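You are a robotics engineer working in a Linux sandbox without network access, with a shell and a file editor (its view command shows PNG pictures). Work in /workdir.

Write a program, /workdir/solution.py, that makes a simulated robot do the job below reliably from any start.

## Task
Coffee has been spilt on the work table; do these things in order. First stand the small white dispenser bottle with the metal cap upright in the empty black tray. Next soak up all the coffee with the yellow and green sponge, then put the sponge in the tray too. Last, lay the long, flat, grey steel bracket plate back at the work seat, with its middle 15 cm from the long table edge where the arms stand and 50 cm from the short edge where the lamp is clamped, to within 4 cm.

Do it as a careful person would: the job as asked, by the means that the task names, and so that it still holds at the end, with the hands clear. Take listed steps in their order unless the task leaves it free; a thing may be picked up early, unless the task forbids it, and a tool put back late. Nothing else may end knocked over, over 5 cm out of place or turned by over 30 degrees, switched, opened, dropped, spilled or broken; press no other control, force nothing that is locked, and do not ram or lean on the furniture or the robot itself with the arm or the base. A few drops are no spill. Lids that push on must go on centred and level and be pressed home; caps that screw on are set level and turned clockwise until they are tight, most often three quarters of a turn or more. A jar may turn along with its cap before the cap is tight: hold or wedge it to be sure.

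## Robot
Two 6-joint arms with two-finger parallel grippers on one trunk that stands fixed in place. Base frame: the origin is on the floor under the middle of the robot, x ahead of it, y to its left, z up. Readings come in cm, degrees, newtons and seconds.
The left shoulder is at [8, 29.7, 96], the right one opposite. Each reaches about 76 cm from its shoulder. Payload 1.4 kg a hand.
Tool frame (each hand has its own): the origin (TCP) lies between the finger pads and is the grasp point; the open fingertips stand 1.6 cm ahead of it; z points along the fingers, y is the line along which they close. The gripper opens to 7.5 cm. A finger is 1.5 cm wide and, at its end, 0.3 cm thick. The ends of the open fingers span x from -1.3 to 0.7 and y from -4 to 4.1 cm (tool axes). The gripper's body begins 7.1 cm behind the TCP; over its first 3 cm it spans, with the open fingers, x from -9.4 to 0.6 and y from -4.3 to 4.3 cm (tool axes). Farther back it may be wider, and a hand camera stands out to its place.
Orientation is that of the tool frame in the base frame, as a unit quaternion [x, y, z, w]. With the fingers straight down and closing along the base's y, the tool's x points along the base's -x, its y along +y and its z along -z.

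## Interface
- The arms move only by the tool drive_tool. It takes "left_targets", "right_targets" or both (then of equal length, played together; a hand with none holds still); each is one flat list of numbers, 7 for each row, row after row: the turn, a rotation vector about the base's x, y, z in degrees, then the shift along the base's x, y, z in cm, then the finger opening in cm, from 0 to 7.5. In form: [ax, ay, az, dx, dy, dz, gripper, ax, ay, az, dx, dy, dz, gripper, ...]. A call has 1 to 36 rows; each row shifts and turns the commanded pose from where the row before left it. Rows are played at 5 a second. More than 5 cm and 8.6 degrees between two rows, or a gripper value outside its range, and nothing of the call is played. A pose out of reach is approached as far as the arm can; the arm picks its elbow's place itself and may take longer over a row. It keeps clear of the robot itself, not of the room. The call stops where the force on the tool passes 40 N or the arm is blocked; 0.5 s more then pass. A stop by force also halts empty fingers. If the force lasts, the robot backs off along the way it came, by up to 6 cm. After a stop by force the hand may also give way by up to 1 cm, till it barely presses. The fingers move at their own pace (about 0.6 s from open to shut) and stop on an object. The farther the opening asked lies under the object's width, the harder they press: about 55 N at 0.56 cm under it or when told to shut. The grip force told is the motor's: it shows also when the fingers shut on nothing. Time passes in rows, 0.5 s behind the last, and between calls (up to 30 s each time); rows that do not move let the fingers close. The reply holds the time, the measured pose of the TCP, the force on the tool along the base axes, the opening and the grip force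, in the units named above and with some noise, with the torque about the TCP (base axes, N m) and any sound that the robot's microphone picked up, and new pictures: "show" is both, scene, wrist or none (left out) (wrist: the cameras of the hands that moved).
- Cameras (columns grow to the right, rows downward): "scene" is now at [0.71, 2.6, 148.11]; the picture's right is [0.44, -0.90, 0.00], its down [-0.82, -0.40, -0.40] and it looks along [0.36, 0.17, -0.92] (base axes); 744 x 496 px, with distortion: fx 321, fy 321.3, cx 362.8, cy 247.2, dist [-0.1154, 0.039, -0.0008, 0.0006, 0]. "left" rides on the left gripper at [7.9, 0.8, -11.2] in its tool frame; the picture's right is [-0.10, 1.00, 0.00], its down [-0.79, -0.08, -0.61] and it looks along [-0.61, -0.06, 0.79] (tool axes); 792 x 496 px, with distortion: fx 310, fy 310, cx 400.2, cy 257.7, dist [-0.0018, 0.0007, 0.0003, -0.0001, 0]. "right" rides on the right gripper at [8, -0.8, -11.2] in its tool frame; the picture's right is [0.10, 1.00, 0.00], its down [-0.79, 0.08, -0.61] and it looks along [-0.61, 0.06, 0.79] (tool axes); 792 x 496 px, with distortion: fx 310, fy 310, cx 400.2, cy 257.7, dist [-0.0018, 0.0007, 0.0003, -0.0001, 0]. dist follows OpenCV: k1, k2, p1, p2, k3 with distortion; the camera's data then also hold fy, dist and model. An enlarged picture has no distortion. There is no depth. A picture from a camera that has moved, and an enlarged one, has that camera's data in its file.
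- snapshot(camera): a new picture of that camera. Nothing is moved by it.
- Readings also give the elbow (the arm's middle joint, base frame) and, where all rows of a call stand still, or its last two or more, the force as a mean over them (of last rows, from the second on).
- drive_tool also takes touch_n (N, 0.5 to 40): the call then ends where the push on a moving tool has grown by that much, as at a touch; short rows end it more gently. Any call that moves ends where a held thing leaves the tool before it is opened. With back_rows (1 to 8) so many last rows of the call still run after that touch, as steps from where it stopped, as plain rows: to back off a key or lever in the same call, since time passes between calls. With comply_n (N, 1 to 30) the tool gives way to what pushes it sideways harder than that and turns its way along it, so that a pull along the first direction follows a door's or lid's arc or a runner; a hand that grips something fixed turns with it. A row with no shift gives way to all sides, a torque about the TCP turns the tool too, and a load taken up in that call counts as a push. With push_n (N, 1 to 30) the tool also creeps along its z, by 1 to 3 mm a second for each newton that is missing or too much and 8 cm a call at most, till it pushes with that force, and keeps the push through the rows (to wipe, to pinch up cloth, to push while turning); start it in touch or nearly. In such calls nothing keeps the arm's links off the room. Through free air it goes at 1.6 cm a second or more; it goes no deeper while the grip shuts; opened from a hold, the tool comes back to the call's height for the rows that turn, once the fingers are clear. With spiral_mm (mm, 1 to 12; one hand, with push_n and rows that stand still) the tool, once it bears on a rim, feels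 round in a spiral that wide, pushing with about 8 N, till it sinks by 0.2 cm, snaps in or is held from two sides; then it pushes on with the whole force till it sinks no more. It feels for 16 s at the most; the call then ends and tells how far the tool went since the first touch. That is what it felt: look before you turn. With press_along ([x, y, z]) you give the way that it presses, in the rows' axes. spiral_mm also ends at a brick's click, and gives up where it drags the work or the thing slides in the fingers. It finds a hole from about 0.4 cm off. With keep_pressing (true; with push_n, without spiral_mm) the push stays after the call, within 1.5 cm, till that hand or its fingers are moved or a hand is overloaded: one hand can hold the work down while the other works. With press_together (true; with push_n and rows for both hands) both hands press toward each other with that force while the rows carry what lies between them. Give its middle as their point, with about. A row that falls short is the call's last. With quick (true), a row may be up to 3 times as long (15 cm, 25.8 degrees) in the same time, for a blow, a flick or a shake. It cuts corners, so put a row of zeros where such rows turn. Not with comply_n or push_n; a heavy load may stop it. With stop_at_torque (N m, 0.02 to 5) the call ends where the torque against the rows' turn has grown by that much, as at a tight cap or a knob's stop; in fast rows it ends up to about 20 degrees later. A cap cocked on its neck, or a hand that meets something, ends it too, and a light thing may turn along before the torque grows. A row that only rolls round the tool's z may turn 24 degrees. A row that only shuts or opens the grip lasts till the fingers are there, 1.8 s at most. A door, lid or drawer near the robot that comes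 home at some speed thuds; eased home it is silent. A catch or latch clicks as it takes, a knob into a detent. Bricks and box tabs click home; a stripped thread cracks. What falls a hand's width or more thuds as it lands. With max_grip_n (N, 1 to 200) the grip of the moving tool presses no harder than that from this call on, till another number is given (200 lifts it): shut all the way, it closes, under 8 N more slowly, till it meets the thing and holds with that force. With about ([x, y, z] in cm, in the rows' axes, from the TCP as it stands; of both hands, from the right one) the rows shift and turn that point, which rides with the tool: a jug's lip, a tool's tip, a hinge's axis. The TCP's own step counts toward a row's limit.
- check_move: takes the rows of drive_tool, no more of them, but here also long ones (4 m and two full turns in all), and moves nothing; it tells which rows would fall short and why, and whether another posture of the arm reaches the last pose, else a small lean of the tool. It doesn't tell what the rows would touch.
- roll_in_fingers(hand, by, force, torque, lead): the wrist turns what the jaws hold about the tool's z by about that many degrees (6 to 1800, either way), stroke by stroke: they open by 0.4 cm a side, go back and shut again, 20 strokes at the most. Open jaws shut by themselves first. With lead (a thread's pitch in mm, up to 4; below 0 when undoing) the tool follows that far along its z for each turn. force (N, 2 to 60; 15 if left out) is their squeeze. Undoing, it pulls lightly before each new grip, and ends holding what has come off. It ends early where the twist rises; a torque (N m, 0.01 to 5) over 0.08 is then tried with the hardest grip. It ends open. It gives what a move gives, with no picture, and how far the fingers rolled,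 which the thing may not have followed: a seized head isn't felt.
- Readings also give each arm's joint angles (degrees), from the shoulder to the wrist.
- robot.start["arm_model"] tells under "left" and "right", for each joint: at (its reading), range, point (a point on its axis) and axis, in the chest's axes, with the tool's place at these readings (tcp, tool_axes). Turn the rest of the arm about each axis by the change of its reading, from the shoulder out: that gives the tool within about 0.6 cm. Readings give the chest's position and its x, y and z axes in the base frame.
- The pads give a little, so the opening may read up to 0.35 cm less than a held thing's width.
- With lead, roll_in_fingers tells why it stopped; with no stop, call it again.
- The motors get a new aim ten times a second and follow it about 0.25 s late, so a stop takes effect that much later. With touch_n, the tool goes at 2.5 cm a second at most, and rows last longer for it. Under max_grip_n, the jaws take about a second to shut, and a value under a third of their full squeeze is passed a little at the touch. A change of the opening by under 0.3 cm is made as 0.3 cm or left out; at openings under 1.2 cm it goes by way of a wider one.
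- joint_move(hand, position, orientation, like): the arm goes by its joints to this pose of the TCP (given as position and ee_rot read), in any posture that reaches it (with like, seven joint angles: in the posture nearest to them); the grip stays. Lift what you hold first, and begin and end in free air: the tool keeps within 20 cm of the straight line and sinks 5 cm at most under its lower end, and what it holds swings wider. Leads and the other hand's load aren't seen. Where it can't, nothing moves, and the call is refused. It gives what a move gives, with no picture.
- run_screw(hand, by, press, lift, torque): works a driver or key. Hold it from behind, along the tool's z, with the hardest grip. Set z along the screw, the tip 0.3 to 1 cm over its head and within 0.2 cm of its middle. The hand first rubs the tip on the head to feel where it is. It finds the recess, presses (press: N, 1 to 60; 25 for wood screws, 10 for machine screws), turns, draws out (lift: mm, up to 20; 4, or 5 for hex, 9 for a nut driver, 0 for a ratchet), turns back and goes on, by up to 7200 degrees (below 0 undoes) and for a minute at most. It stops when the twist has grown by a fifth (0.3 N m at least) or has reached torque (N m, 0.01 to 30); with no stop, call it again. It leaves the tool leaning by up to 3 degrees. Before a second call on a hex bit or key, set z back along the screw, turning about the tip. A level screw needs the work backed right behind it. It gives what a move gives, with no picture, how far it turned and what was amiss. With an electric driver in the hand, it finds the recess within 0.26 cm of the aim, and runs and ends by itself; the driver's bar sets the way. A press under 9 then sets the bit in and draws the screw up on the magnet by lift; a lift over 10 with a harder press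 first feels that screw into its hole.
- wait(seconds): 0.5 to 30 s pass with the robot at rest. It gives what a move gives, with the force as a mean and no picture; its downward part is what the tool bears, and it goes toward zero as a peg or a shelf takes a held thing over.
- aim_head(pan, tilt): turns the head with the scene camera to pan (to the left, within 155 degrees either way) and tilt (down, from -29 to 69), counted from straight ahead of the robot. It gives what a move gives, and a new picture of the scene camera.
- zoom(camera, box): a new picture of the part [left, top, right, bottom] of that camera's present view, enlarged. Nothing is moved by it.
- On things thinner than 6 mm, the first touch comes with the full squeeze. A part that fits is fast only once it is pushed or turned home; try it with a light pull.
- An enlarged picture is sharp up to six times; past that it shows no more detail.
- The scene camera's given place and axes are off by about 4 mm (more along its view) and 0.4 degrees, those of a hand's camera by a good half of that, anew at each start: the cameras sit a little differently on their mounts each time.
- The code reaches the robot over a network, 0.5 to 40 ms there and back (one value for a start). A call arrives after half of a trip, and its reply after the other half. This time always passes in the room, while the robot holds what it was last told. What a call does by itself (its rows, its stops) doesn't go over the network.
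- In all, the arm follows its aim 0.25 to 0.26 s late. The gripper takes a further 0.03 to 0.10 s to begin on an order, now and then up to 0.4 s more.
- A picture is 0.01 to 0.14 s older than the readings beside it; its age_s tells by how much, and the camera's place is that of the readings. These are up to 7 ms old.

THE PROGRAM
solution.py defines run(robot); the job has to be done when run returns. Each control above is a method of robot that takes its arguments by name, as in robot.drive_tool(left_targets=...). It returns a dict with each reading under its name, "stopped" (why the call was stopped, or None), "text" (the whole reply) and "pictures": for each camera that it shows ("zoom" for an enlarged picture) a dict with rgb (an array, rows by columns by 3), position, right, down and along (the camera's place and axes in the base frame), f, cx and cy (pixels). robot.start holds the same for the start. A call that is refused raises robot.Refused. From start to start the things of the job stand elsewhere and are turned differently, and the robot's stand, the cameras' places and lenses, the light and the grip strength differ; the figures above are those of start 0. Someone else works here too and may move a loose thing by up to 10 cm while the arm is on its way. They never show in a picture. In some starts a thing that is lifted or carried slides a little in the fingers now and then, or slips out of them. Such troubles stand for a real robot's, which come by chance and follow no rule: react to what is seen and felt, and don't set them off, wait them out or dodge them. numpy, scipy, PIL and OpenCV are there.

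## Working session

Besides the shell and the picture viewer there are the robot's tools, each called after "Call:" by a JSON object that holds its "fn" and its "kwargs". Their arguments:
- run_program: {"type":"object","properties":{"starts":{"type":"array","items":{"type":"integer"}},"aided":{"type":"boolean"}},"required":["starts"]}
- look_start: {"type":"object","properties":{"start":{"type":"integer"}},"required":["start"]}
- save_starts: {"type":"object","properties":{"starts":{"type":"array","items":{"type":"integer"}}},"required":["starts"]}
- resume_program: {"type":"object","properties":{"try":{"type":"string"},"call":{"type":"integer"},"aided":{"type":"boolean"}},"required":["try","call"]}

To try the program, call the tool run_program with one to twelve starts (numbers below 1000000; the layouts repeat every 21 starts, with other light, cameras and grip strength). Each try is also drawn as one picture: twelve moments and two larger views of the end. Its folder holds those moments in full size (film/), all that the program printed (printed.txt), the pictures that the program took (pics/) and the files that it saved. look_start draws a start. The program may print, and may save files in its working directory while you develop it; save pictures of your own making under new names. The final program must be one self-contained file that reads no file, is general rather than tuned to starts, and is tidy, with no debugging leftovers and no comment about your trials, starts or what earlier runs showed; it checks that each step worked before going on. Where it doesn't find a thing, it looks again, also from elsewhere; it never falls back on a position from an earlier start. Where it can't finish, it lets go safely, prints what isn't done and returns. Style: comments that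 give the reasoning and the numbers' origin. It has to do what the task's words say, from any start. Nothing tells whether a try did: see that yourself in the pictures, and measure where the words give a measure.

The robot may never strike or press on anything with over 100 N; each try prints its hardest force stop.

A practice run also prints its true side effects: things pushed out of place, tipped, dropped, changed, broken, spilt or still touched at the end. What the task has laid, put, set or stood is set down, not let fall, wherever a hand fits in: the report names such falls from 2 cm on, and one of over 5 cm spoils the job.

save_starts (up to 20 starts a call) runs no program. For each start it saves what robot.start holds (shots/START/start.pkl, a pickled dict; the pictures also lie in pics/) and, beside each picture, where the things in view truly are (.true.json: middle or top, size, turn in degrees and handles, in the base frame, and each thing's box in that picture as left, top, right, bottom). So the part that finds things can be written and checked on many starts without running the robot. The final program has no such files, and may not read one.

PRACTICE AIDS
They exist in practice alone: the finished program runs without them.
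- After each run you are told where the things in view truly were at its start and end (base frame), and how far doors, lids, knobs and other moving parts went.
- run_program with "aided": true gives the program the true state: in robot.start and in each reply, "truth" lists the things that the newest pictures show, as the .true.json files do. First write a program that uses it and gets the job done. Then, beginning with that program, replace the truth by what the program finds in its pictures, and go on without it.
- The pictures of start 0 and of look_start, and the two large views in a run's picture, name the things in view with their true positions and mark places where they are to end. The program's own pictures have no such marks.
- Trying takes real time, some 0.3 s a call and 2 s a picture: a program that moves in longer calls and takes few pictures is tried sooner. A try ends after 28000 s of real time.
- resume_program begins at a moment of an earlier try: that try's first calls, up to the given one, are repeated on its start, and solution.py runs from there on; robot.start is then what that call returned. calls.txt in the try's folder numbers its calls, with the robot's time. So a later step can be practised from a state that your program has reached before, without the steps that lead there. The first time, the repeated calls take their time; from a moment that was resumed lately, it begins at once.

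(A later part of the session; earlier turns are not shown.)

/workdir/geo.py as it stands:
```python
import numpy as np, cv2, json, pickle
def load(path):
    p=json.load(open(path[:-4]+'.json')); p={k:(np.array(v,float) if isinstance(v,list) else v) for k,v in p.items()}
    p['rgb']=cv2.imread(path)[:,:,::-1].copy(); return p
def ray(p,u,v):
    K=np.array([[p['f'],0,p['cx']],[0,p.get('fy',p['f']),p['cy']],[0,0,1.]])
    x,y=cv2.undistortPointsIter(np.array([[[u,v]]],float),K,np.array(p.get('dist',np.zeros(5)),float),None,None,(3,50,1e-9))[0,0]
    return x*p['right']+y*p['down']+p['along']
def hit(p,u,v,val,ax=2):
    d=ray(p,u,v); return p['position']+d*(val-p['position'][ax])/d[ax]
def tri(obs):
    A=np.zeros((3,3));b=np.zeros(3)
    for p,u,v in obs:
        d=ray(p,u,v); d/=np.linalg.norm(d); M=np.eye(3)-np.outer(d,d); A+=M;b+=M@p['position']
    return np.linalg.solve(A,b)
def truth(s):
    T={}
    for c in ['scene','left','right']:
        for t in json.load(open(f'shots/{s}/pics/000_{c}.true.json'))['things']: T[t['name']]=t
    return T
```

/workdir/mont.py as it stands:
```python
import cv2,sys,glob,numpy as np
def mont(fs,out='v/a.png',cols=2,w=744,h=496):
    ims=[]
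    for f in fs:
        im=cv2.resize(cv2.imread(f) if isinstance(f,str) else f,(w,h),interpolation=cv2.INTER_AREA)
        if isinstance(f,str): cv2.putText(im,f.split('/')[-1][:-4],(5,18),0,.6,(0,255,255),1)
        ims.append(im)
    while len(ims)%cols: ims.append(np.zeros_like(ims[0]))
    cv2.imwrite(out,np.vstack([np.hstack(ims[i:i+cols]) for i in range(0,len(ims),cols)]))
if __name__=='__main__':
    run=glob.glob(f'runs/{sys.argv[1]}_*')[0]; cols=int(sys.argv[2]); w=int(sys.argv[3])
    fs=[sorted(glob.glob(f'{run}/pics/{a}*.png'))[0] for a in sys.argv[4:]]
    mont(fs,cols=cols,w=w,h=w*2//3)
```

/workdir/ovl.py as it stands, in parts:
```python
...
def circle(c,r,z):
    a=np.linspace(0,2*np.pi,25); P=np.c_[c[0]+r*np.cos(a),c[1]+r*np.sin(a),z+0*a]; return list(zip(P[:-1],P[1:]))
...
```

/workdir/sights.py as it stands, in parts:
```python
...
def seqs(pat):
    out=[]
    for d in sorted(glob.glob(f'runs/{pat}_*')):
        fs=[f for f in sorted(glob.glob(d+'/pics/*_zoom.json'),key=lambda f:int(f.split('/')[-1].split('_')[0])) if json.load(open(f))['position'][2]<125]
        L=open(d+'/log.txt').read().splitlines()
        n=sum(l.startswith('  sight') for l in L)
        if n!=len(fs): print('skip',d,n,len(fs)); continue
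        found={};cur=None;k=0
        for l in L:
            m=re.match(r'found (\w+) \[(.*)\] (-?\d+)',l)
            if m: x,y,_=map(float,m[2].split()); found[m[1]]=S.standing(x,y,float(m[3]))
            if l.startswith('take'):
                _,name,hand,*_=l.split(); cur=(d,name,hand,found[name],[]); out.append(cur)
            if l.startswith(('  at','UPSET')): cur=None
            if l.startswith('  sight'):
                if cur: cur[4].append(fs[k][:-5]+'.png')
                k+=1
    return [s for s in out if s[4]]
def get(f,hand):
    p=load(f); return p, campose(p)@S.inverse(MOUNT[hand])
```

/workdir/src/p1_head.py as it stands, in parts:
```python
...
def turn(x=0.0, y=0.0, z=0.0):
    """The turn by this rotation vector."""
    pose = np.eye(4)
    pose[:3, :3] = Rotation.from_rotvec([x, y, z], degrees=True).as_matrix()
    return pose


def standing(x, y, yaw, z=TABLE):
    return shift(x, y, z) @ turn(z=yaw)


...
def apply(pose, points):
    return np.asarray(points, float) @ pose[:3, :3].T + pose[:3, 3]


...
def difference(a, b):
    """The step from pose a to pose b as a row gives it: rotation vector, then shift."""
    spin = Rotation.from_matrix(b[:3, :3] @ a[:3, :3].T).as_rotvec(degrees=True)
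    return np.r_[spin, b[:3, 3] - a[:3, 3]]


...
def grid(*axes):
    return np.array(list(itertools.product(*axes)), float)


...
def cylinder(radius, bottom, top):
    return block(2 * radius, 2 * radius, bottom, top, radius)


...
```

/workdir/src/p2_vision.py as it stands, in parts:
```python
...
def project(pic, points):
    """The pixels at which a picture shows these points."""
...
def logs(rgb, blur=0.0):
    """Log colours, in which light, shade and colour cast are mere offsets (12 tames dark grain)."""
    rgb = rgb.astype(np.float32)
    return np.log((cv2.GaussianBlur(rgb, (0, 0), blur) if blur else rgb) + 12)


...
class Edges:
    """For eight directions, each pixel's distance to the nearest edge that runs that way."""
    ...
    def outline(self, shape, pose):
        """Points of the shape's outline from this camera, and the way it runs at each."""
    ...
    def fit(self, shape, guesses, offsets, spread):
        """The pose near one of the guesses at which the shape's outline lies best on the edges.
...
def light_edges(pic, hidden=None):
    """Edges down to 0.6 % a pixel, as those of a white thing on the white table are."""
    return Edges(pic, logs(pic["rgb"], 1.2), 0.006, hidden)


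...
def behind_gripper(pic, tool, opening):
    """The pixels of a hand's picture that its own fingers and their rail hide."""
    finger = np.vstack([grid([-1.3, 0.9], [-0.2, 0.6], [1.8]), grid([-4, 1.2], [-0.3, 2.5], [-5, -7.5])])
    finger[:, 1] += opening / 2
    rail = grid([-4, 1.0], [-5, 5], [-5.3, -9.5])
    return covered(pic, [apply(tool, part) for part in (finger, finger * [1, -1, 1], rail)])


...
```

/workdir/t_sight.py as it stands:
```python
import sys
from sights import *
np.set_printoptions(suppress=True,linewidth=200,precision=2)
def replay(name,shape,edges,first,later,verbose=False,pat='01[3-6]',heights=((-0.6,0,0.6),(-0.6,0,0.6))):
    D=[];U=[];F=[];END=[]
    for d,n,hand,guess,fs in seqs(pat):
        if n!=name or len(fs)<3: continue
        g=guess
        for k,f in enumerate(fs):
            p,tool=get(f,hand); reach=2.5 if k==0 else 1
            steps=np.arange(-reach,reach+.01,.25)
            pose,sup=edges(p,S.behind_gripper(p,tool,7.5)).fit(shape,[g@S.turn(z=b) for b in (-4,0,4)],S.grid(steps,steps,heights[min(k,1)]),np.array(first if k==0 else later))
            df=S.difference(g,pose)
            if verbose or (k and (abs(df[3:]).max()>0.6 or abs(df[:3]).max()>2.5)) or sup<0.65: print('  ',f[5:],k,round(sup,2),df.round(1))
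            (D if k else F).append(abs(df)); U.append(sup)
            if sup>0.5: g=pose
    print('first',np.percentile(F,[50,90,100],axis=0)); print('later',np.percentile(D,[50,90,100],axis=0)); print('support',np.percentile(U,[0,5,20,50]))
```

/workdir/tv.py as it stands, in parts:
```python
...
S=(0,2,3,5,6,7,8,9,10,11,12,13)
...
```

```bash
cd /workdir && python3 - <<'E'
from t_sight import *
print('bottle loose')
replay('bottle',S.BOTTLE_SHAPE,S.light_edges,[3,3,4,1,1,.7],[3,3,4,1,1,.7])
print('bottle tight')
replay('bottle',S.BOTTLE_SHAPE,S.light_edges,[3,3,4,1,1,.7],[1,1,4,1,1,.3],heights=((-0.6,0,0.6),(0,)))
E
cat tv.py | head -40
```

```text
bottle loose
skip runs/016_start52 18 37
skip runs/016_start53 16 58
   013_start18/pics/033_zoom.png 3 0.91 [-3.   1.  -1.2 -0.1 -0.1  0.1]
   013_start4/pics/043_zoom.png 2 0.86 [ 0.1  0.9 -3.2 -0.1  0.  -0. ]
   013_start4/pics/046_zoom.png 3 0.8 [ 0.1 -0.9  2.8  0.3 -0.2  0. ]
   015_start18/pics/025_zoom.png 3 0.92 [-3.   0.4  0.1 -0.2 -0.2  0.1]
   015_start5/pics/029_zoom.png 3 0.66 [ 0.2 -0.1 -2.   0.2 -0.4 -0.6]
   016_start48/pics/024_zoom.png 3 0.73 [-2.1  5.5  0.3  0.3  0.  -0.7]
   016_start54/pics/031_zoom.png 1 0.89 [-0.4 -1.  -3.2 -0.  -0.3 -0.1]
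   016_start62/pics/020_zoom.png 1 0.72 [-1.4  1.  -4.4 -1.  -0.6  0.1]
   016_start62/pics/032_zoom.png 3 0.69 [ 1.2  2.7 -6.2  0.6 -0.2 -0.4]
   016_start62/pics/041_zoom.png 4 0.69 [-1.4  1.6  0.6 -0.9 -0.1 -0.9]
   016_start62/pics/061_zoom.png 1 0.72 [-0.9 -0.9 -2.6 -0.6 -0.5 -0. ]
   016_start62/pics/070_zoom.png 2 0.73 [1.  1.5 2.8 0.1 0.3 0. ]
   016_start62/pics/078_zoom.png 3 0.72 [-1.2  2.5 -7.7 -0.3 -0.1 -0.1]
   016_start62/pics/087_zoom.png 4 0.82 [ 0.6 -1.6  0.2  1.7  0.2  2.1]
   016_start62/pics/106_zoom.png 1 0.77 [ 0.2  2.2 -3.8 -1.1 -0.5  0. ]
   016_start62/pics/110_zoom.png 2 0.71 [-2.2  2.2 -4.7  0.6  0.  -0.6]
   016_start62/pics/119_zoom.png 3 0.77 [ 0.2 -5.   1.8 -1.5 -0.2 -0.9]
   016_start62/pics/128_zoom.png 4 0.51 [-1.  -0.9 -3.8  2.2  0.1  0.1]
   016_start62/pics/145_zoom.png 1 0.7 [-2.1 -0.1 -3.  -0.9 -0.5  0. ]
   016_start62/pics/168_zoom.png 4 0.8 [-0.5  0.1 -4.   0.9 -0.1  0.6]
   016_start62/pics/177_zoom.png 5 0.81 [ 1.  -4.9  0.3 -1.2 -0.1 -0. ]
   016_start62/pics/186_zoom.png 6 0.85 [ 0.1 -0.1  2.  -0.5 -0.1 -1. ]
   016_start62/pics/188_zoom.png 7 0.7 [-0.3 -2.9 -3.4  2.4  0.2 -0.9]
   016_start62/pics/204_zoom.png 1 0.73 [-0.1 -1.2 -4.  -0.8 -0.5  0. ]
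   016_start62/pics/207_zoom.png 2 0.73 [ 0.3  0.9 -4.4  0.2  0.3  0.1]
   016_start62/pics/210_zoom.png 3 0.76 [-0.2  5.6  1.1 -0.4 -0.1 -0.2]
   016_start62/pics/238_zoom.png 1 0.73 [-0.6  2.2 -5.3 -0.7 -0.5 -0.1]
   016_start62/pics/246_zoom.png 2 0.71 [-1.7  0.1 -3.4  0.2  0.2 -0. ]
   016_start62/pics/252_zoom.png 3 0.76 [ 1.   0.9 -3.  -0.1  0.  -0.2]
   016_start62/pics/256_zoom.png 4 0.7 [-1.1 -0.1 -3.3  1.1 -0.3  0.2]
   016_start62/pics/282_zoom.png 2 0.73 [ 0.9  0.8 -4.2 -0.3  0.   0.1]
   016_start62/pics/290_zoom.png 3 0.81 [ 0.5 -4.   2.1  0.1 -0.2  0.5]
first [[1.6  1.71 1.39 0.86 0.95 0.37]
 [2.63 6.54 2.88 1.72 1.33 0.65]
 [2.69 7.18 5.47 1.81 1.48 1.24]]
later [[0.43 0.4  1.2  0.19 0.14 0.08]
 [1.37 2.47 4.   1.   0.33 0.6 ]
 [3.05 5.63 7.73 2.43 0.58 2.06]]
support [0.51 0.69 0.71 0.81]
bottle tight
skip runs/016_start52 18 37
skip runs/016_start53 16 58
   013_start4/pics/050_zoom.png 4 0.87 [ 0.2  0.   2.6  0.2 -0.4 -0.1]
   015_start5/pics/029_zoom.png 3 0.77 [-0.3  0.7 -3.6 -0.1 -0.4 -0.4]
   016_start48/pics/024_zoom.png 3 0.69 [ 0.   0.2  3.3  0.2  0.1 -0.1]
   016_start54/pics/031_zoom.png 1 0.91 [-0.2 -0.9 -3.  -0.  -0.3 -0.1]
   016_start62/pics/020_zoom.png 1 0.72 [-1.   0.2 -4.2 -1.  -0.6  0.1]
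   016_start62/pics/032_zoom.png 3 0.61 [-0.6  2.3 -5.7  0.2 -0.3 -0.3]
   016_start62/pics/041_zoom.png 4 0.75 [ 0.4 -4.2  4.3 -1.1 -0.1  0.2]
   016_start62/pics/061_zoom.png 1 0.72 [-0.7 -0.8 -3.5 -0.5 -0.5 -0. ]
   016_start62/pics/078_zoom.png 3 0.66 [-0.5  0.2 -4.3 -0.3 -0.1  0.1]
   016_start62/pics/087_zoom.png 4 0.51 [ 0.3  0.  -1.7  2.8  0.3  0.4]
   016_start62/pics/106_zoom.png 1 0.75 [-0.   1.3 -3.3 -1.1 -0.5  0.1]
   016_start62/pics/119_zoom.png 3 0.6 [-1.2  0.4 -2.7 -1.5 -0.3 -1.1]
   016_start62/pics/128_zoom.png 4 0.63 [-0.5  0.5 -3.2  3.3  0.2  0.2]
   016_start62/pics/145_zoom.png 1 0.69 [ 0.1 -0.2 -2.  -0.8 -0.4 -0.1]
   016_start62/pics/151_zoom.png 2 0.72 [-1.8  0.8 -3.1  0.1  0.2  0.1]
   016_start62/pics/159_zoom.png 3 0.68 [-0.   0.3 -4.5  0.9  0.2  0.1]
   016_start62/pics/168_zoom.png 4 0.53 [-0.2 -0.1 -2.7  1.7  0.1 -0. ]
   016_start62/pics/177_zoom.png 5 0.64 [ 0.   0.1  0.1 -1.8 -0.2 -0.2]
   016_start62/pics/186_zoom.png 6 0.75 [ 0.3 -2.4  6.  -1.2 -0.1  0.1]
   016_start62/pics/188_zoom.png 7 0.69 [ 0.  -0.8 -3.   1.8  0.2 -0.5]
   016_start62/pics/204_zoom.png 1 0.71 [ 0.2  0.1 -3.8 -0.9 -0.5 -0. ]
   016_start62/pics/210_zoom.png 3 0.74 [ 0.1  1.  -3.4 -0.5 -0.1 -0. ]
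   016_start62/pics/238_zoom.png 1 0.73 [-0.9  1.8 -6.5 -0.6 -0.5 -0.1]
   016_start62/pics/252_zoom.png 3 0.72 [ 0.5  1.3 -2.5 -0.5 -0.  -0.1]
   016_start62/pics/256_zoom.png 4 0.73 [-0.7  0.2 -3.7  1.1 -0.2  0.1]
   016_start62/pics/278_zoom.png 1 0.69 [-0.5  0.  -4.5 -0.4 -0.1  0. ]
   016_start62/pics/282_zoom.png 2 0.75 [-0.7  0.2 -4.9  0.  -0.1  0.1]
   016_start62/pics/290_zoom.png 3 0.56 [-0.4  0.6 -1.7 -0.  -0.2  0.2]
first [[1.6  1.71 1.39 0.86 0.95 0.37]
 [2.63 6.54 2.88 1.72 1.33 0.65]
 [2.69 7.18 5.47 1.81 1.48 1.24]]
later [[0.16 0.2  0.97 0.17 0.12 0.07]
 [0.72 1.32 4.29 1.13 0.38 0.25]
 [1.8  4.16 6.53 3.32 0.57 1.07]]
support [0.51 0.62 0.69 0.8 ]
import glob,sys,time
exec(open('src/p1_head.py').read()+open('src/p2_vision.py').read())
from geo import load,truth
from mont import mont
g=lambda s,k:sorted(glob.glob(f'runs/008_start{s}/pics/*_{k}.png'))
S=(0,2,3,5,6,7,8,9,10,11,12,13)
def w(a,m): return round((a+m/2)%m-m/2,1)
def err(P,t,yaw,m): return (P[:2,3]-t['centre'][:2]).round(1).tolist(),float(w(yaw_of(P)-yaw,m))
def drawfit(E,shape,P,im=None):
    im=E.pic['rgb'][:,:,::-1].copy() if im is None else im
    im[E.distance.min(0)==0]=(0,255,255)
    for u,v in project(E.pic,apply(P,E.outline(shape,P)[0])): cv2.circle(im,(int(u+.5),int(v+.5)),2,(0,0,255),-1)
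    return im
if __name__=='__main__':
  ims=[]
  for s in S:
    t0=time.time(); T=truth(s); gl=np.array(T['stained table front']['top']); sc=[load(f) for f in g(s,'scene')]; z=[load(f) for f in g(s,'zoom')]
    e,f=straight_edge(TopView(sc[1],(26,90,-50,-12),.25),1,-1); n,fn=straight_edge(TopView(sc[2],(5,32,54,100),.25),0,-1)
    print(s,'right',(e[:,1]-(gl[1]-47)).round(1),round(f,2),'near',(n[:,0]-(gl[0]-11)).round(1),round(fn,2),end=' ')
    A=(12,80,gl[1]-47,50); V=TopView(z[0],A,.25,TABLE+2.2)
    x,y,a,c=V.matches(np.clip(-V.light,0,1.2),TRAY[:2],.8,np.arange(0,180,3),hollow=True)[0]
    E=dark_edges(z[0]); P,q=fit_standing(E,TRAY_SHAPE,[standing(x,y,a+d) for d in (-2,0,2)],1); t=T['black parts tray']
    print('tray',round(c,2),err(P,t,t['yaw'],180),round(q,2),end=' ')
    V=TopView(z[0],A,.25,TABLE+3.2); m=V.matches(np.clip(greenness(V.colour),0,.3),SPONGE[:2],1,np.arange(0,180,10),2); x,y,a,c=m[0]
    E=green_edges(z[3]); P,q=fit_standing(E,SPONGE_SHAPE,[standing(x,y,a+d) for d in (-5,0,5)],1); t=T['sponge']; cc=np.array(t['corners']); d=cc[0]-cc[3]
    print('sponge',round(c,2),round(m[1][3],2),err(P,t,np.degrees(np.arctan2(d[1],d[0])),180),round(q,2))
    V=TopView(z[0],A,.25,TABLE+9.2); cy=(V.colour[...,1]+V.colour[...,2])/2-V.colour[...,0]; m=V.matches(np.clip(cy,0,.2),(3.4,3.4),1.3,[0,45],2); x,y,a,c=m[0]
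    E=light_edges(z[1]); P,q=fit_standing(E,BOTTLE_SHAPE,[standing(x,y,d) for d in range(0,90,6)],1); t=T['alcohol dispenser']; ims.append(drawfit(E,BOTTLE_SHAPE,P))
    print('    bottle',round(c,3),round(m[1][3],3),err(P,t,t['yaw'],90),round(q,2),end=' ')
    V=TopView(z[0],A,.25,TABLE); bl=V.colour[...,2]-V.colour[...,0]; m=V.matches(np.clip(bl,-.03,.12),(13,3.6),1.,np.arange(0,180,6),2); t=T['steel bracket']
    P=fit_holes(z[2],np.array([m[0][0],m[0][1],TABLE]),12,np.array([.3,.3,5,1,1,.5]))
    print('bracket',round(m[0][3],3),round(m[1][3],3),np.round(np.array(m[0][:2])-t['centre'][:2],1),P is not None and err(P,t,t['yaw']+91.6,360),end=' ')
    E=light_edges(z[0]); P,q=E.fit(LAMP_SHAPE,[standing(x,e[:,1].mean()+3,0) for x in range(28,76,4)],grid(np.arange(-2,2,.25),np.arange(-1.5,1.6,.25),[0]),np.array([.05,.05,1,.5,.5,.05]))
    print('lamp',(P[:2,3]-T['lamp switch']['centre'][:2]).round(1),round(q,2),round(time.time()-t0,1))
  mont(ims[:9],cols=3,w=500,h=336)
```

```bash
cd /workdir && cat >> t_sight.py <<'E'
import cv2
from mont import mont
def draw(E,shape,P):
    im=E.pic['rgb'][:,:,::-1].copy()
    im[E.distance.min(0)==0]=(0,200,200); im[~E.open]//=2
    for u,v in S.project(E.pic,S.apply(P,E.outline(shape,P)[0])): cv2.circle(im,(int(u+.5),int(v+.5)),2,(0,0,255),-1)
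    return im
E
python3 - <<'E'
from t_sight import *
ims=[]
for d,n,hand,g,fs in seqs('016'):
    if fs[0].endswith('start62/pics/103_zoom.png'):
        for k,f in enumerate(fs):
            p,tool=get(f,hand); reach=2.5 if k==0 else 1
            steps=np.arange(-reach,reach+.01,.25); E=S.light_edges(p,S.behind_gripper(p,tool,7.5))
            pose,sup=E.fit(S.BOTTLE_SHAPE,[g@S.turn(z=b) for b in (-4,0,4)],S.grid(steps,steps,[-.6,0,.6]),np.array([3,3,4,1,1,.7]))
            print(k,sup,S.difference(g,pose), pose[:3,3],tool[:3,3]); g=pose
            ims.append(draw(E,S.BOTTLE_SHAPE,pose))
        ims.append(p['rgb'][:,:,::-1].copy())
mont(ims,cols=2,w=744,h=500)
E
grep -n -A45 'take bottle' runs/016_start62/log.txt | sed -n 1,50p | cut -c1-170
```

```text
skip runs/016_start52 18 37
skip runs/016_start53 16 58
0 0.6860539045956241 [2.58 5.41 2.65 1.72 1.37 0.11] [67.32 -7.03 75.11] [58.98 -7.38 85.63]
1 0.7682133103536862 [ 0.25  2.21 -3.82 -1.12 -0.52  0.05] [66.2  -7.55 75.16] [63.77 -6.71 84.17]
2 0.7070742125463502 [-2.2   2.17 -4.73  0.62  0.03 -0.6 ] [66.82 -7.52 74.56] [63.28 -7.06 84.42]
3 0.7703067162061402 [ 0.23 -5.    1.82 -1.52 -0.23 -0.9 ] [65.3  -7.75 73.66] [63.56 -6.75 82.58]
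4 0.5112579452086446 [-1.03 -0.91 -3.77  2.16  0.14  0.1 ] [67.45 -7.61 73.76] [62.91 -7.08 81.53]
17:take bottle right 50
18-    . r 21 [58.8 -7.5 86.2] [ 0.4 -0.1 -0.4  0.1 -0.1  0.4] 7.49 [1.9, -0.2, 0.3]
19-    . r 1 [58.8 -7.5 86.2] [ 0.4 -0.2 -0.4  0.1 -0.1  0.4] 7.49 [-2.2, -1.9, 1.1]
20-  fit bottle right 0.69
21-  sight -0.07 [ 3.   6.8  0.9  1.9  1.4 -0.1]
22-  off 9.0 1.52
23-    . r 6 [64.3 -6.7 84.8] [ 0.1 -0.8  0.1  0.2  0.2  0.6] 7.49 [-12.8, -5.9, 0.0]
24-    . r 2 [64.2 -6.8 84.2] [-0.1 -0.1  0.2  0.   0.1  0.1] 7.49 [5.2, 2.5, 0.7]
25-  fit bottle right 0.73
26-  sight -0.05 [-1.6  1.3 -4.1 -1.1 -0.6  0.1]
27-  off 5.8 -0.76
28-    . r 2 [63.5 -7.3 84.2] [ 0.3 -0.2  0.1  0.3 -0.3 -0.1] 7.49 [1.3, -0.5, 0.0]
29-    . r 1 [63.1 -7.  84.2] [-0.1  0.7 -0.1 -0.2  0.  -0.1] 7.49 [-10.6, -6.5, -0.7]
30-    . r 1 [63.  -7.  83.3] [-0.2  0.8 -0.1 -0.2 -0.  -1. ] 7.49 [6.3, 2.8, -0.3]
31-    . r 2 [63.  -7.1 83.6] [-0.3  0.7 -0.1 -0.3 -0.1 -0.7] 7.49 [4.3, 2.2, -0.5]
32-    . r 2 [63.4 -7.  84.6] [ 0.1 -0.4 -0.3  0.1  0.   0.4] 7.49 [-0.9, -0.9, -0.7]
33-    . r 1 [63.3 -7.  84.4] [-0.1 -0.4 -0.1  0.1 -0.   0.1] 7.49 [4.1, 1.9, 0.2]
34-  fit bottle right 0.75
35-  sight None [ 0.3  2.8  0.5 -0.   0.3  0. ]
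36-  off 5.8 0.29
37-    . r 2 [63.9 -6.5 85.7] [ 0.3 -1.7  0.2  0.3  0.3  1.2] 7.49 [-11.4, -5.9, -1.8]
38-    . r 2 [63.6 -6.8 84.6] [-0.1  0.1  0.2 -0.   0.1  0.2] 7.49 [1.9, 1.9, -0.5]
39-  fit bottle right 0.69
40-  sight -0.07 [ 0.1  4.6 -4.3  0.3 -0.2 -0.5]
41-  off 5.8 -0.23
42-    . r 3 [63.8 -6.9 84.7] [-0.1  0.1  0.1  0.1 -0.   0.2] 7.49 [-8.5, -3.2, 0.9]
43-SHORT out of reach, approached as far as the arm can: row 1 (row 1: the arm is stretched; short by 0.6 cm and 1.0 degrees)
44-    . r 1 [63.2 -7.1 82.9] [-1.1  2.2 -0.  -0.4 -0.3 -1.6] 7.49 [7.3, 3.7, 0.0]
45-    . r 3 [63.8 -6.8 84.7] [ 0.6 -0.3 -0.2  0.1  0.   0.2] 7.49 [-9.1, -4.6, -0.5]
46-    . r 1 [63.9 -6.6 85.3] [ 0.8 -0.8 -0.1  0.2  0.2  0.8] 7.49 [-10.1, -4.9, -0.4]
47-    . r 2 [63.6 -6.8 84.2] [ 0.1  0.1 -0.1 -0.   0.  -0.2] 7.49 [2.9, 1.3, 1.5]
48-    . r 1 [63.6 -6.8 84.2] [ 0.1  0.2 -0.  -0.1 -0.  -0.3] 7.49 [1.5, 1.6, 0.7]
49-    . r 1 [63.6 -6.9 84.1] [-0.3  0.3 -0.2 -0.1 -0.1 -0.4] 7.49 [9.4, 4.2, -0.6]
50-  fit bottle right 0.72
51-  sight None [-1.5 -0.3 -3.8 -0.5 -0.1 -0.7]
52-  off 4.4 -0.17
53-    . r 7 [63.8 -7.  84. ] [-0.2 -0.1  0.4 -0.4 -0.   0.4] 7.49 [-7.3, -2.6, 0.0]
54-SHORT out of reach, approached as far as the arm can: row 2 (row 2: the arm is stretched; short by 0.8 cm and 1.0 degrees)
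55-UPSET the right hand did not get to its goal
56-    . r 4 [61.6 -7.2 85.6] [-1.1  1.2  0.2 -0.4 -0.5 -0.8] 7.49 [13.4, 6.0, 1.5]
57-    . r 3 [59.7 -7.2 87.3] [-0.7  0.5  0.5 -0.2 -0.5 -0.6] 7.49 [10.8, 5.0, -0.9]
58-    . r 21 [ 19.4 -46.5  95. ] [-0.8  0.2  0.3 -0.1 -0.4  0. ] 7.49 [2.2, -0.8, 0.2]
59-  fit bottle scene 0.9
60-found bottle [65.6 -8.4 75. ] 72
61-  fit tray scene 0.82
62-found tray [61.2 13.7 74.2] 1
--
66:take bottle right 50
67-    . r 21 [58.4 -8.  86.1] [ 0.  -0.  -0.4 -0.3 -0.5  0.3] 7.49 [-7.9, -5.1, 0.8]
68-    . r 1 [58.4 -8.  86.1] [ 0.1  0.1 -0.5 -0.3 -0.5  0.3] 7.49 [-4.3, -3.3, 0.9]
```

View /workdir/v/a.png

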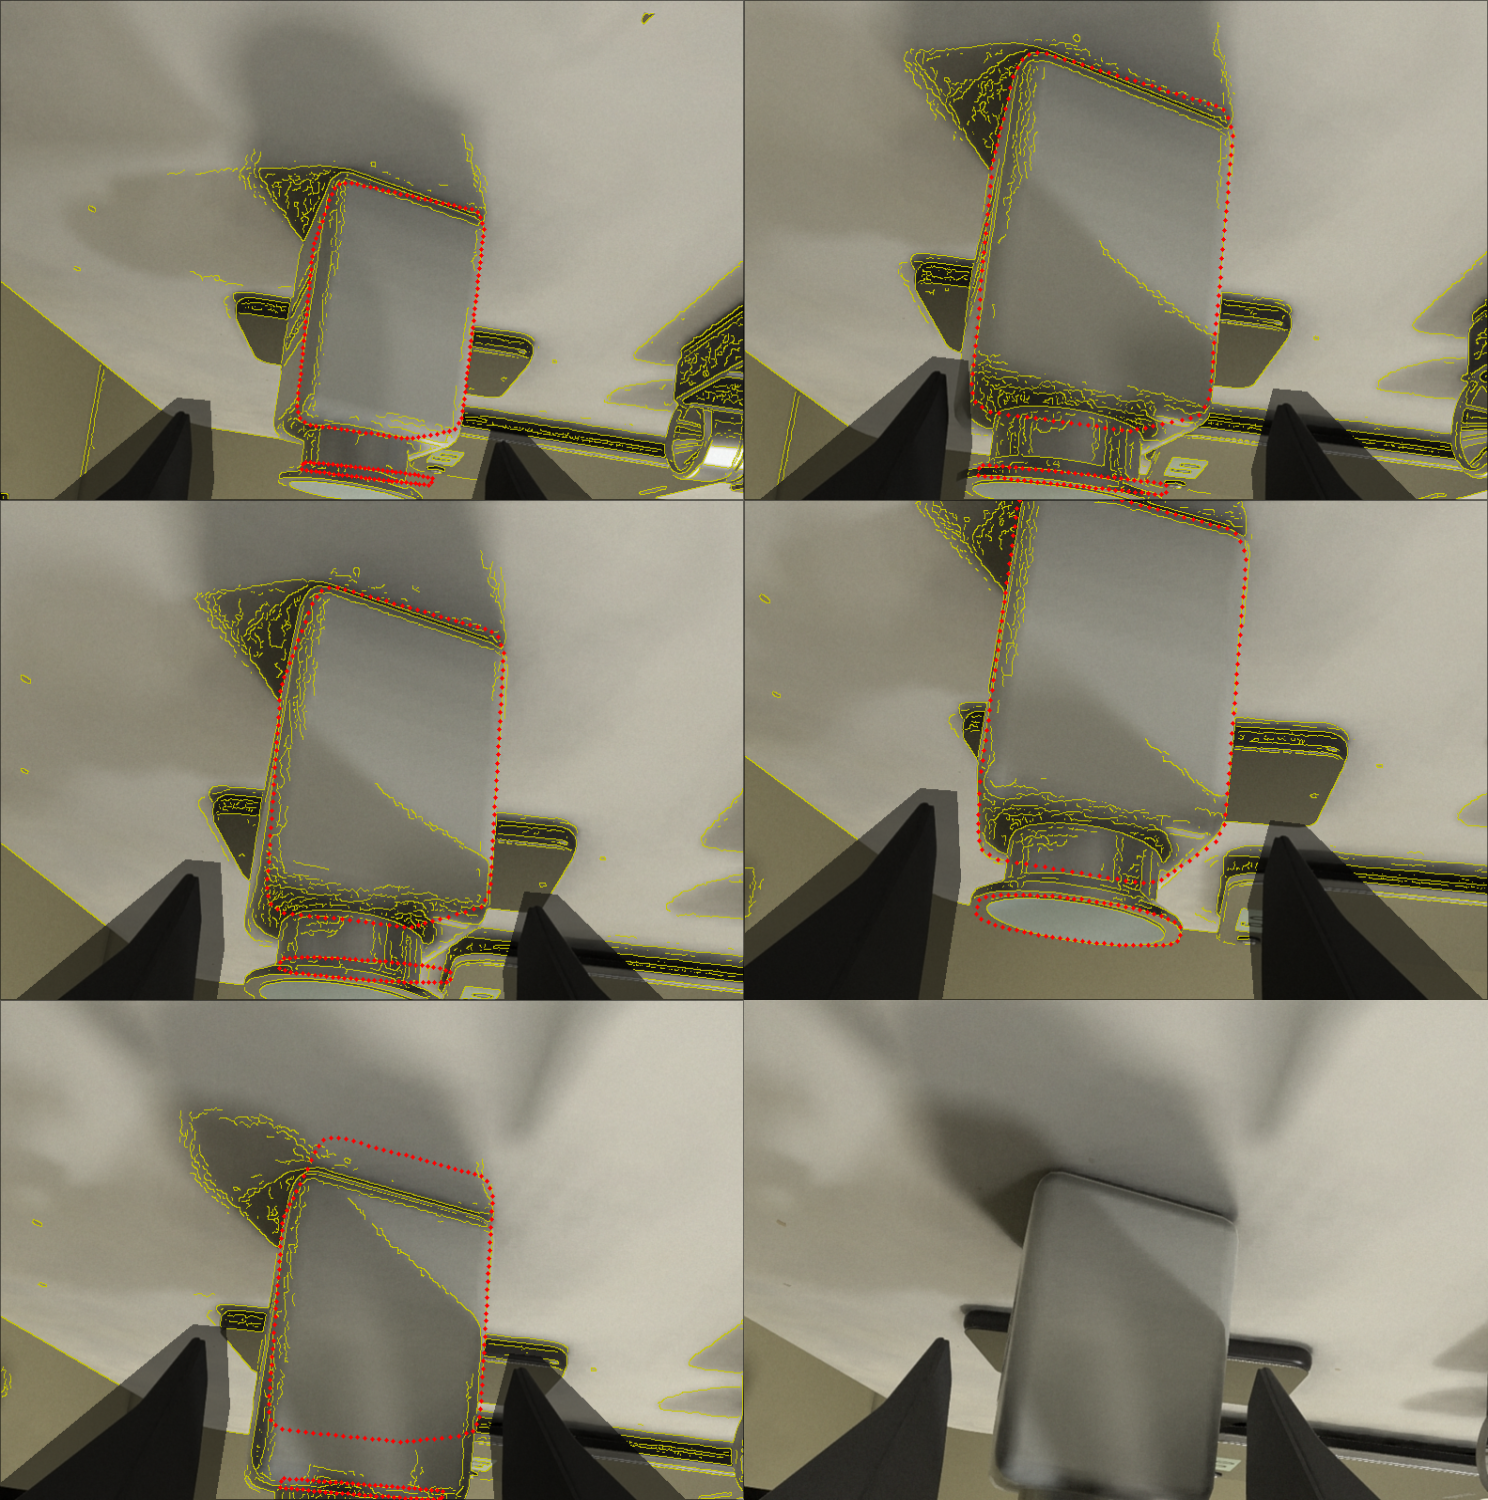

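```bash
cd /workdir && sed -i "s/if verbose or (k and.*print(/if verbose: print(/; s/if len(fs)!=n: print.*//" t_sight.py && sed -i "s/print('skip',d,n,len(fs)); continue/continue/" sights.py && python3 - <<'E'
from t_sight import *
from geo import truth
print(truth(20)['alcohol dispenser'])
cap,body=S.BOTTLE_SHAPE
neck=S.cylinder(1.8,7.4,8.95)
for label,shape,blur,least in [('neck 1.2',[cap,neck,body],1.2,.006),('neck 2 .006',[cap,neck,body],2,.006),('neck 2 .01',[cap,neck,body],2,.01),('neck 1.2 .015',[cap,neck,body],1.2,.015),('noneck 2 .006',[cap,body],2,.006)]:
    print(label)
    replay('bottle',shape,lambda p,h:S.Edges(p,S.logs(p['rgb'],blur),least,h),[3,3,4,1,1,.7],[1,1,3,1,1,.3])
E
```

```text
{'name': 'alcohol dispenser', 'centre': [66.3, -8.3, 79.6], 'size': [5.6, 5.6, 9.2], 'yaw': -18.0, 'tilt': 0, 'foot_top_z': [75.0, 84.2], 'box': [604, 349, 655, 424]}
neck 1.2
first [[1.49 1.57 2.45 0.53 0.89 0.6 ]
 [3.82 2.15 3.61 0.9  1.13 0.91]
 [4.04 4.58 4.74 1.17 1.33 1.33]]
later [[0.11 0.16 0.73 0.14 0.11 0.07]
 [0.55 0.61 3.48 0.76 0.27 0.61]
 [1.75 4.65 5.28 1.96 0.44 1.49]]
support [0.42 0.72 0.78 0.84]
neck 2 .006
first [[1.87 1.81 2.26 0.65 0.86 0.63]
 [3.54 2.13 3.83 1.08 1.15 0.89]
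 [3.62 3.1  6.11 1.18 1.46 1.42]]
later [[0.15 0.12 0.51 0.1  0.13 0.09]
 [0.59 0.78 3.06 0.67 0.29 0.59]
 [2.61 1.44 5.02 2.38 0.39 1.17]]
support [0.34 0.64 0.73 0.8 ]
neck 2 .01
first [[1.92 1.86 2.03 0.66 0.89 0.68]
 [3.45 2.36 4.06 0.86 1.16 0.89]
 [3.52 2.94 5.27 1.13 1.46 1.42]]
later [[0.13 0.12 0.36 0.12 0.12 0.08]
 [0.68 0.81 2.76 0.52 0.28 0.51]
 [2.66 1.85 7.71 2.03 0.38 1.29]]
support [0.37 0.66 0.73 0.79]
neck 1.2 .015
first [[1.57 1.61 2.7  0.62 0.88 0.58]
 [3.54 2.67 5.   0.89 1.12 0.91]
 [3.77 4.4  5.87 1.14 1.33 1.33]]
later [[0.09 0.11 0.97 0.1  0.13 0.07]
 [0.53 0.55 3.54 0.63 0.28 0.63]
 [1.19 1.3  5.16 2.67 0.36 1.9 ]]
support [0.43 0.72 0.79 0.84]
noneck 2 .006
first [[1.86 1.48 2.31 0.63 0.8  0.52]
 [3.58 3.46 4.39 1.23 1.3  0.93]
 [3.71 5.55 5.71 1.67 1.4  1.41]]
later [[0.17 0.3  0.88 0.14 0.12 0.08]
 [0.78 1.31 4.46 0.72 0.31 0.69]
 [1.4  2.65 9.58 4.31 0.56 1.01]]
support [0.41 0.61 0.66 0.77]
```

```bash
cd /workdir && python3 - <<'E'
from t_sight import *
cap,body=S.BOTTLE_SHAPE
shape=[cap,S.cylinder(1.8,7.4,8.95),body]
ims=[]
for d,n,hand,g,fs in seqs('016'):
    if 'start62' in fs[0] and n=='bottle':
        print()
        for k,f in enumerate(fs):
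            p,tool=get(f,hand); reach=2.5 if k==0 else 1
            steps=np.arange(-reach,reach+.01,.25); E=S.Edges(p,S.logs(p['rgb'],2),.01,S.behind_gripper(p,tool,7.5))
            pose,sup=E.fit(shape,[g@S.turn(z=b) for b in (-4,0,4)],S.grid(steps,steps,[-.6,0,.6]),np.array([3,3,4,1,1,.7] if k==0 else [1,1,3,1,1,.3]))
            print(k,round(sup,2),S.difference(S.standing(66.3,-8.3,72),pose).round(1),tool[:3,3]); 
            if sup>.6: g=pose
            if fs[0].endswith('103_zoom.png'): ims.append(draw(E,shape,pose))
mont(ims[:4],cols=2,w=744,h=500)
E
```

```text
0 0.72 [ 3.4 -2.2 -2.9  0.   1.   0.8] [58.94 -7.42 86.16]
1 0.8 [ 3.4 -2.4 -0.2 -0.1  0.7  0.7] [64.26 -6.68 84.19]
2 0.83 [ 3.4 -2.5 -2.9 -0.   0.9  0.9] [63.44 -6.93 84.36]
3 0.83 [ 3.2 -2.2 -3.8  0.3  0.7  0.8] [63.69 -6.64 84.57]
4 0.79 [ 2.5 -1.3 -3.5 -0.4  0.6 -0. ] [63.62 -6.82 84.  ]

0 0.74 [ 3.5 -1.9 -2.8 -0.   1.   0.8] [59.   -7.25 85.81]
1 0.83 [ 3.4 -1.9 -2.9 -0.   0.7  0.8] [63.93 -6.84 84.2 ]
2 0.81 [ 3.4 -1.9 -2.9 -0.   0.9  0.8] [62.93 -7.12 84.36]
3 0.83 [ 3.1 -1.7 -4.3 -0.1  0.9  0.8] [63.62 -6.58 84.08]
4 0.74 [ 3.6 -1.1 -8.   2.   1.1  2.1] [64.35 -6.87 82.21]

0 0.64 [ 2.8 -1.8 -4.   0.1  1.   0.9] [58.98 -7.38 85.63]
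1 0.66 [ 2.8 -2.9 -4.   0.2  0.6  0.5] [63.77 -6.71 84.17]
2 0.84 [ 3.1 -2.6 -2.5 -0.   0.8  0.8] [63.28 -7.06 84.42]
3 0.37 [ 0.4 -2.6 -5.  -0.7  0.4 -0.1] [63.56 -6.75 82.58]
4 0.79 [ 3.3 -2.5 -2.1 -0.1  0.7  0.8] [62.91 -7.08 81.53]

0 0.73 [ 3.4 -2.3 -2.4  0.   0.9  0.8] [59.07 -7.4  86.14]
1 0.85 [ 3.4 -2.4 -2.6 -0.1  0.6  0.8] [63.91 -6.99 84.15]
2 0.84 [ 3.1 -3.9 -2.2  0.1  0.9  1. ] [63.28 -7.   84.27]
3 0.75 [ 2.5 -3.4 -3.2  0.7  1.1  1. ] [63.73 -6.62 84.48]
4 0.74 [ 2.5 -3.4  1.   1.1  1.1  1.8] [63.22 -6.94 83.13]
5 0.81 [ 3.5 -1.6 -1.8  0.5  1.   0.9] [63.73 -6.7  84.53]
6 0.82 [ 2.5 -0.6 -3.2  0.1  0.8 -0.1] [63.52 -6.84 84.04]
7 0.74 [ 2.2 -1.  -2.2  0.7  1.   0.7] [63.61 -6.83 84.06]

0 0.71 [ 3.2 -1.6 -3.4 -0.   0.9  0.9] [58.97 -7.4  85.79]
1 0.68 [ 3.2 -1.8 -0.7  0.5  0.7  0.4] [63.99 -6.74 84.25]
2 0.63 [ 2.7 -1.8 -3.3  0.2  0.9  0.6] [62.97 -6.96 83.98]
3 0.82 [ 3.1 -1.7 -3.5 -0.1  0.9  0.7] [63.26 -6.63 84.21]
4 0.81 [ 3.  -1.3 -5.7 -0.   0.7  0.7] [64.19 -6.88 83.16]

0 0.75 [ 3.5 -2.  -2.9 -0.   0.9  0.8] [59.   -7.44 85.79]
1 0.82 [ 3.3 -2.5 -2.5 -0.   0.6  0.9] [63.88 -6.93 84.01]
2 0.83 [ 3.3 -2.8 -2.3 -0.   0.9  1. ] [63.72 -7.05 84.02]
3 0.79 [ 3.2 -2.9 -2.7  0.1  0.9  0.8] [63.78 -6.48 84.01]
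4 0.68 [ 2.6 -3.1 -3.   0.8  0.8  0.7] [64.49 -6.61 83.35]

0 0.74 [ 3.2 -2.1 -2.9  0.   0.9  0.8] [59.   -7.36 85.94]
1 0.81 [ 3.2 -2.1 -2.8 -0.1  0.8  0.9] [63.8  -6.95 84.11]
2 0.73 [ 3.2 -2.  -2.5  0.7  1.   0.3] [64.49 -6.83 82.87]
3 0.66 [ 3.1 -2.  -2.7  0.9  0.8  0.5] [66.2  -7.31 81.08]
```

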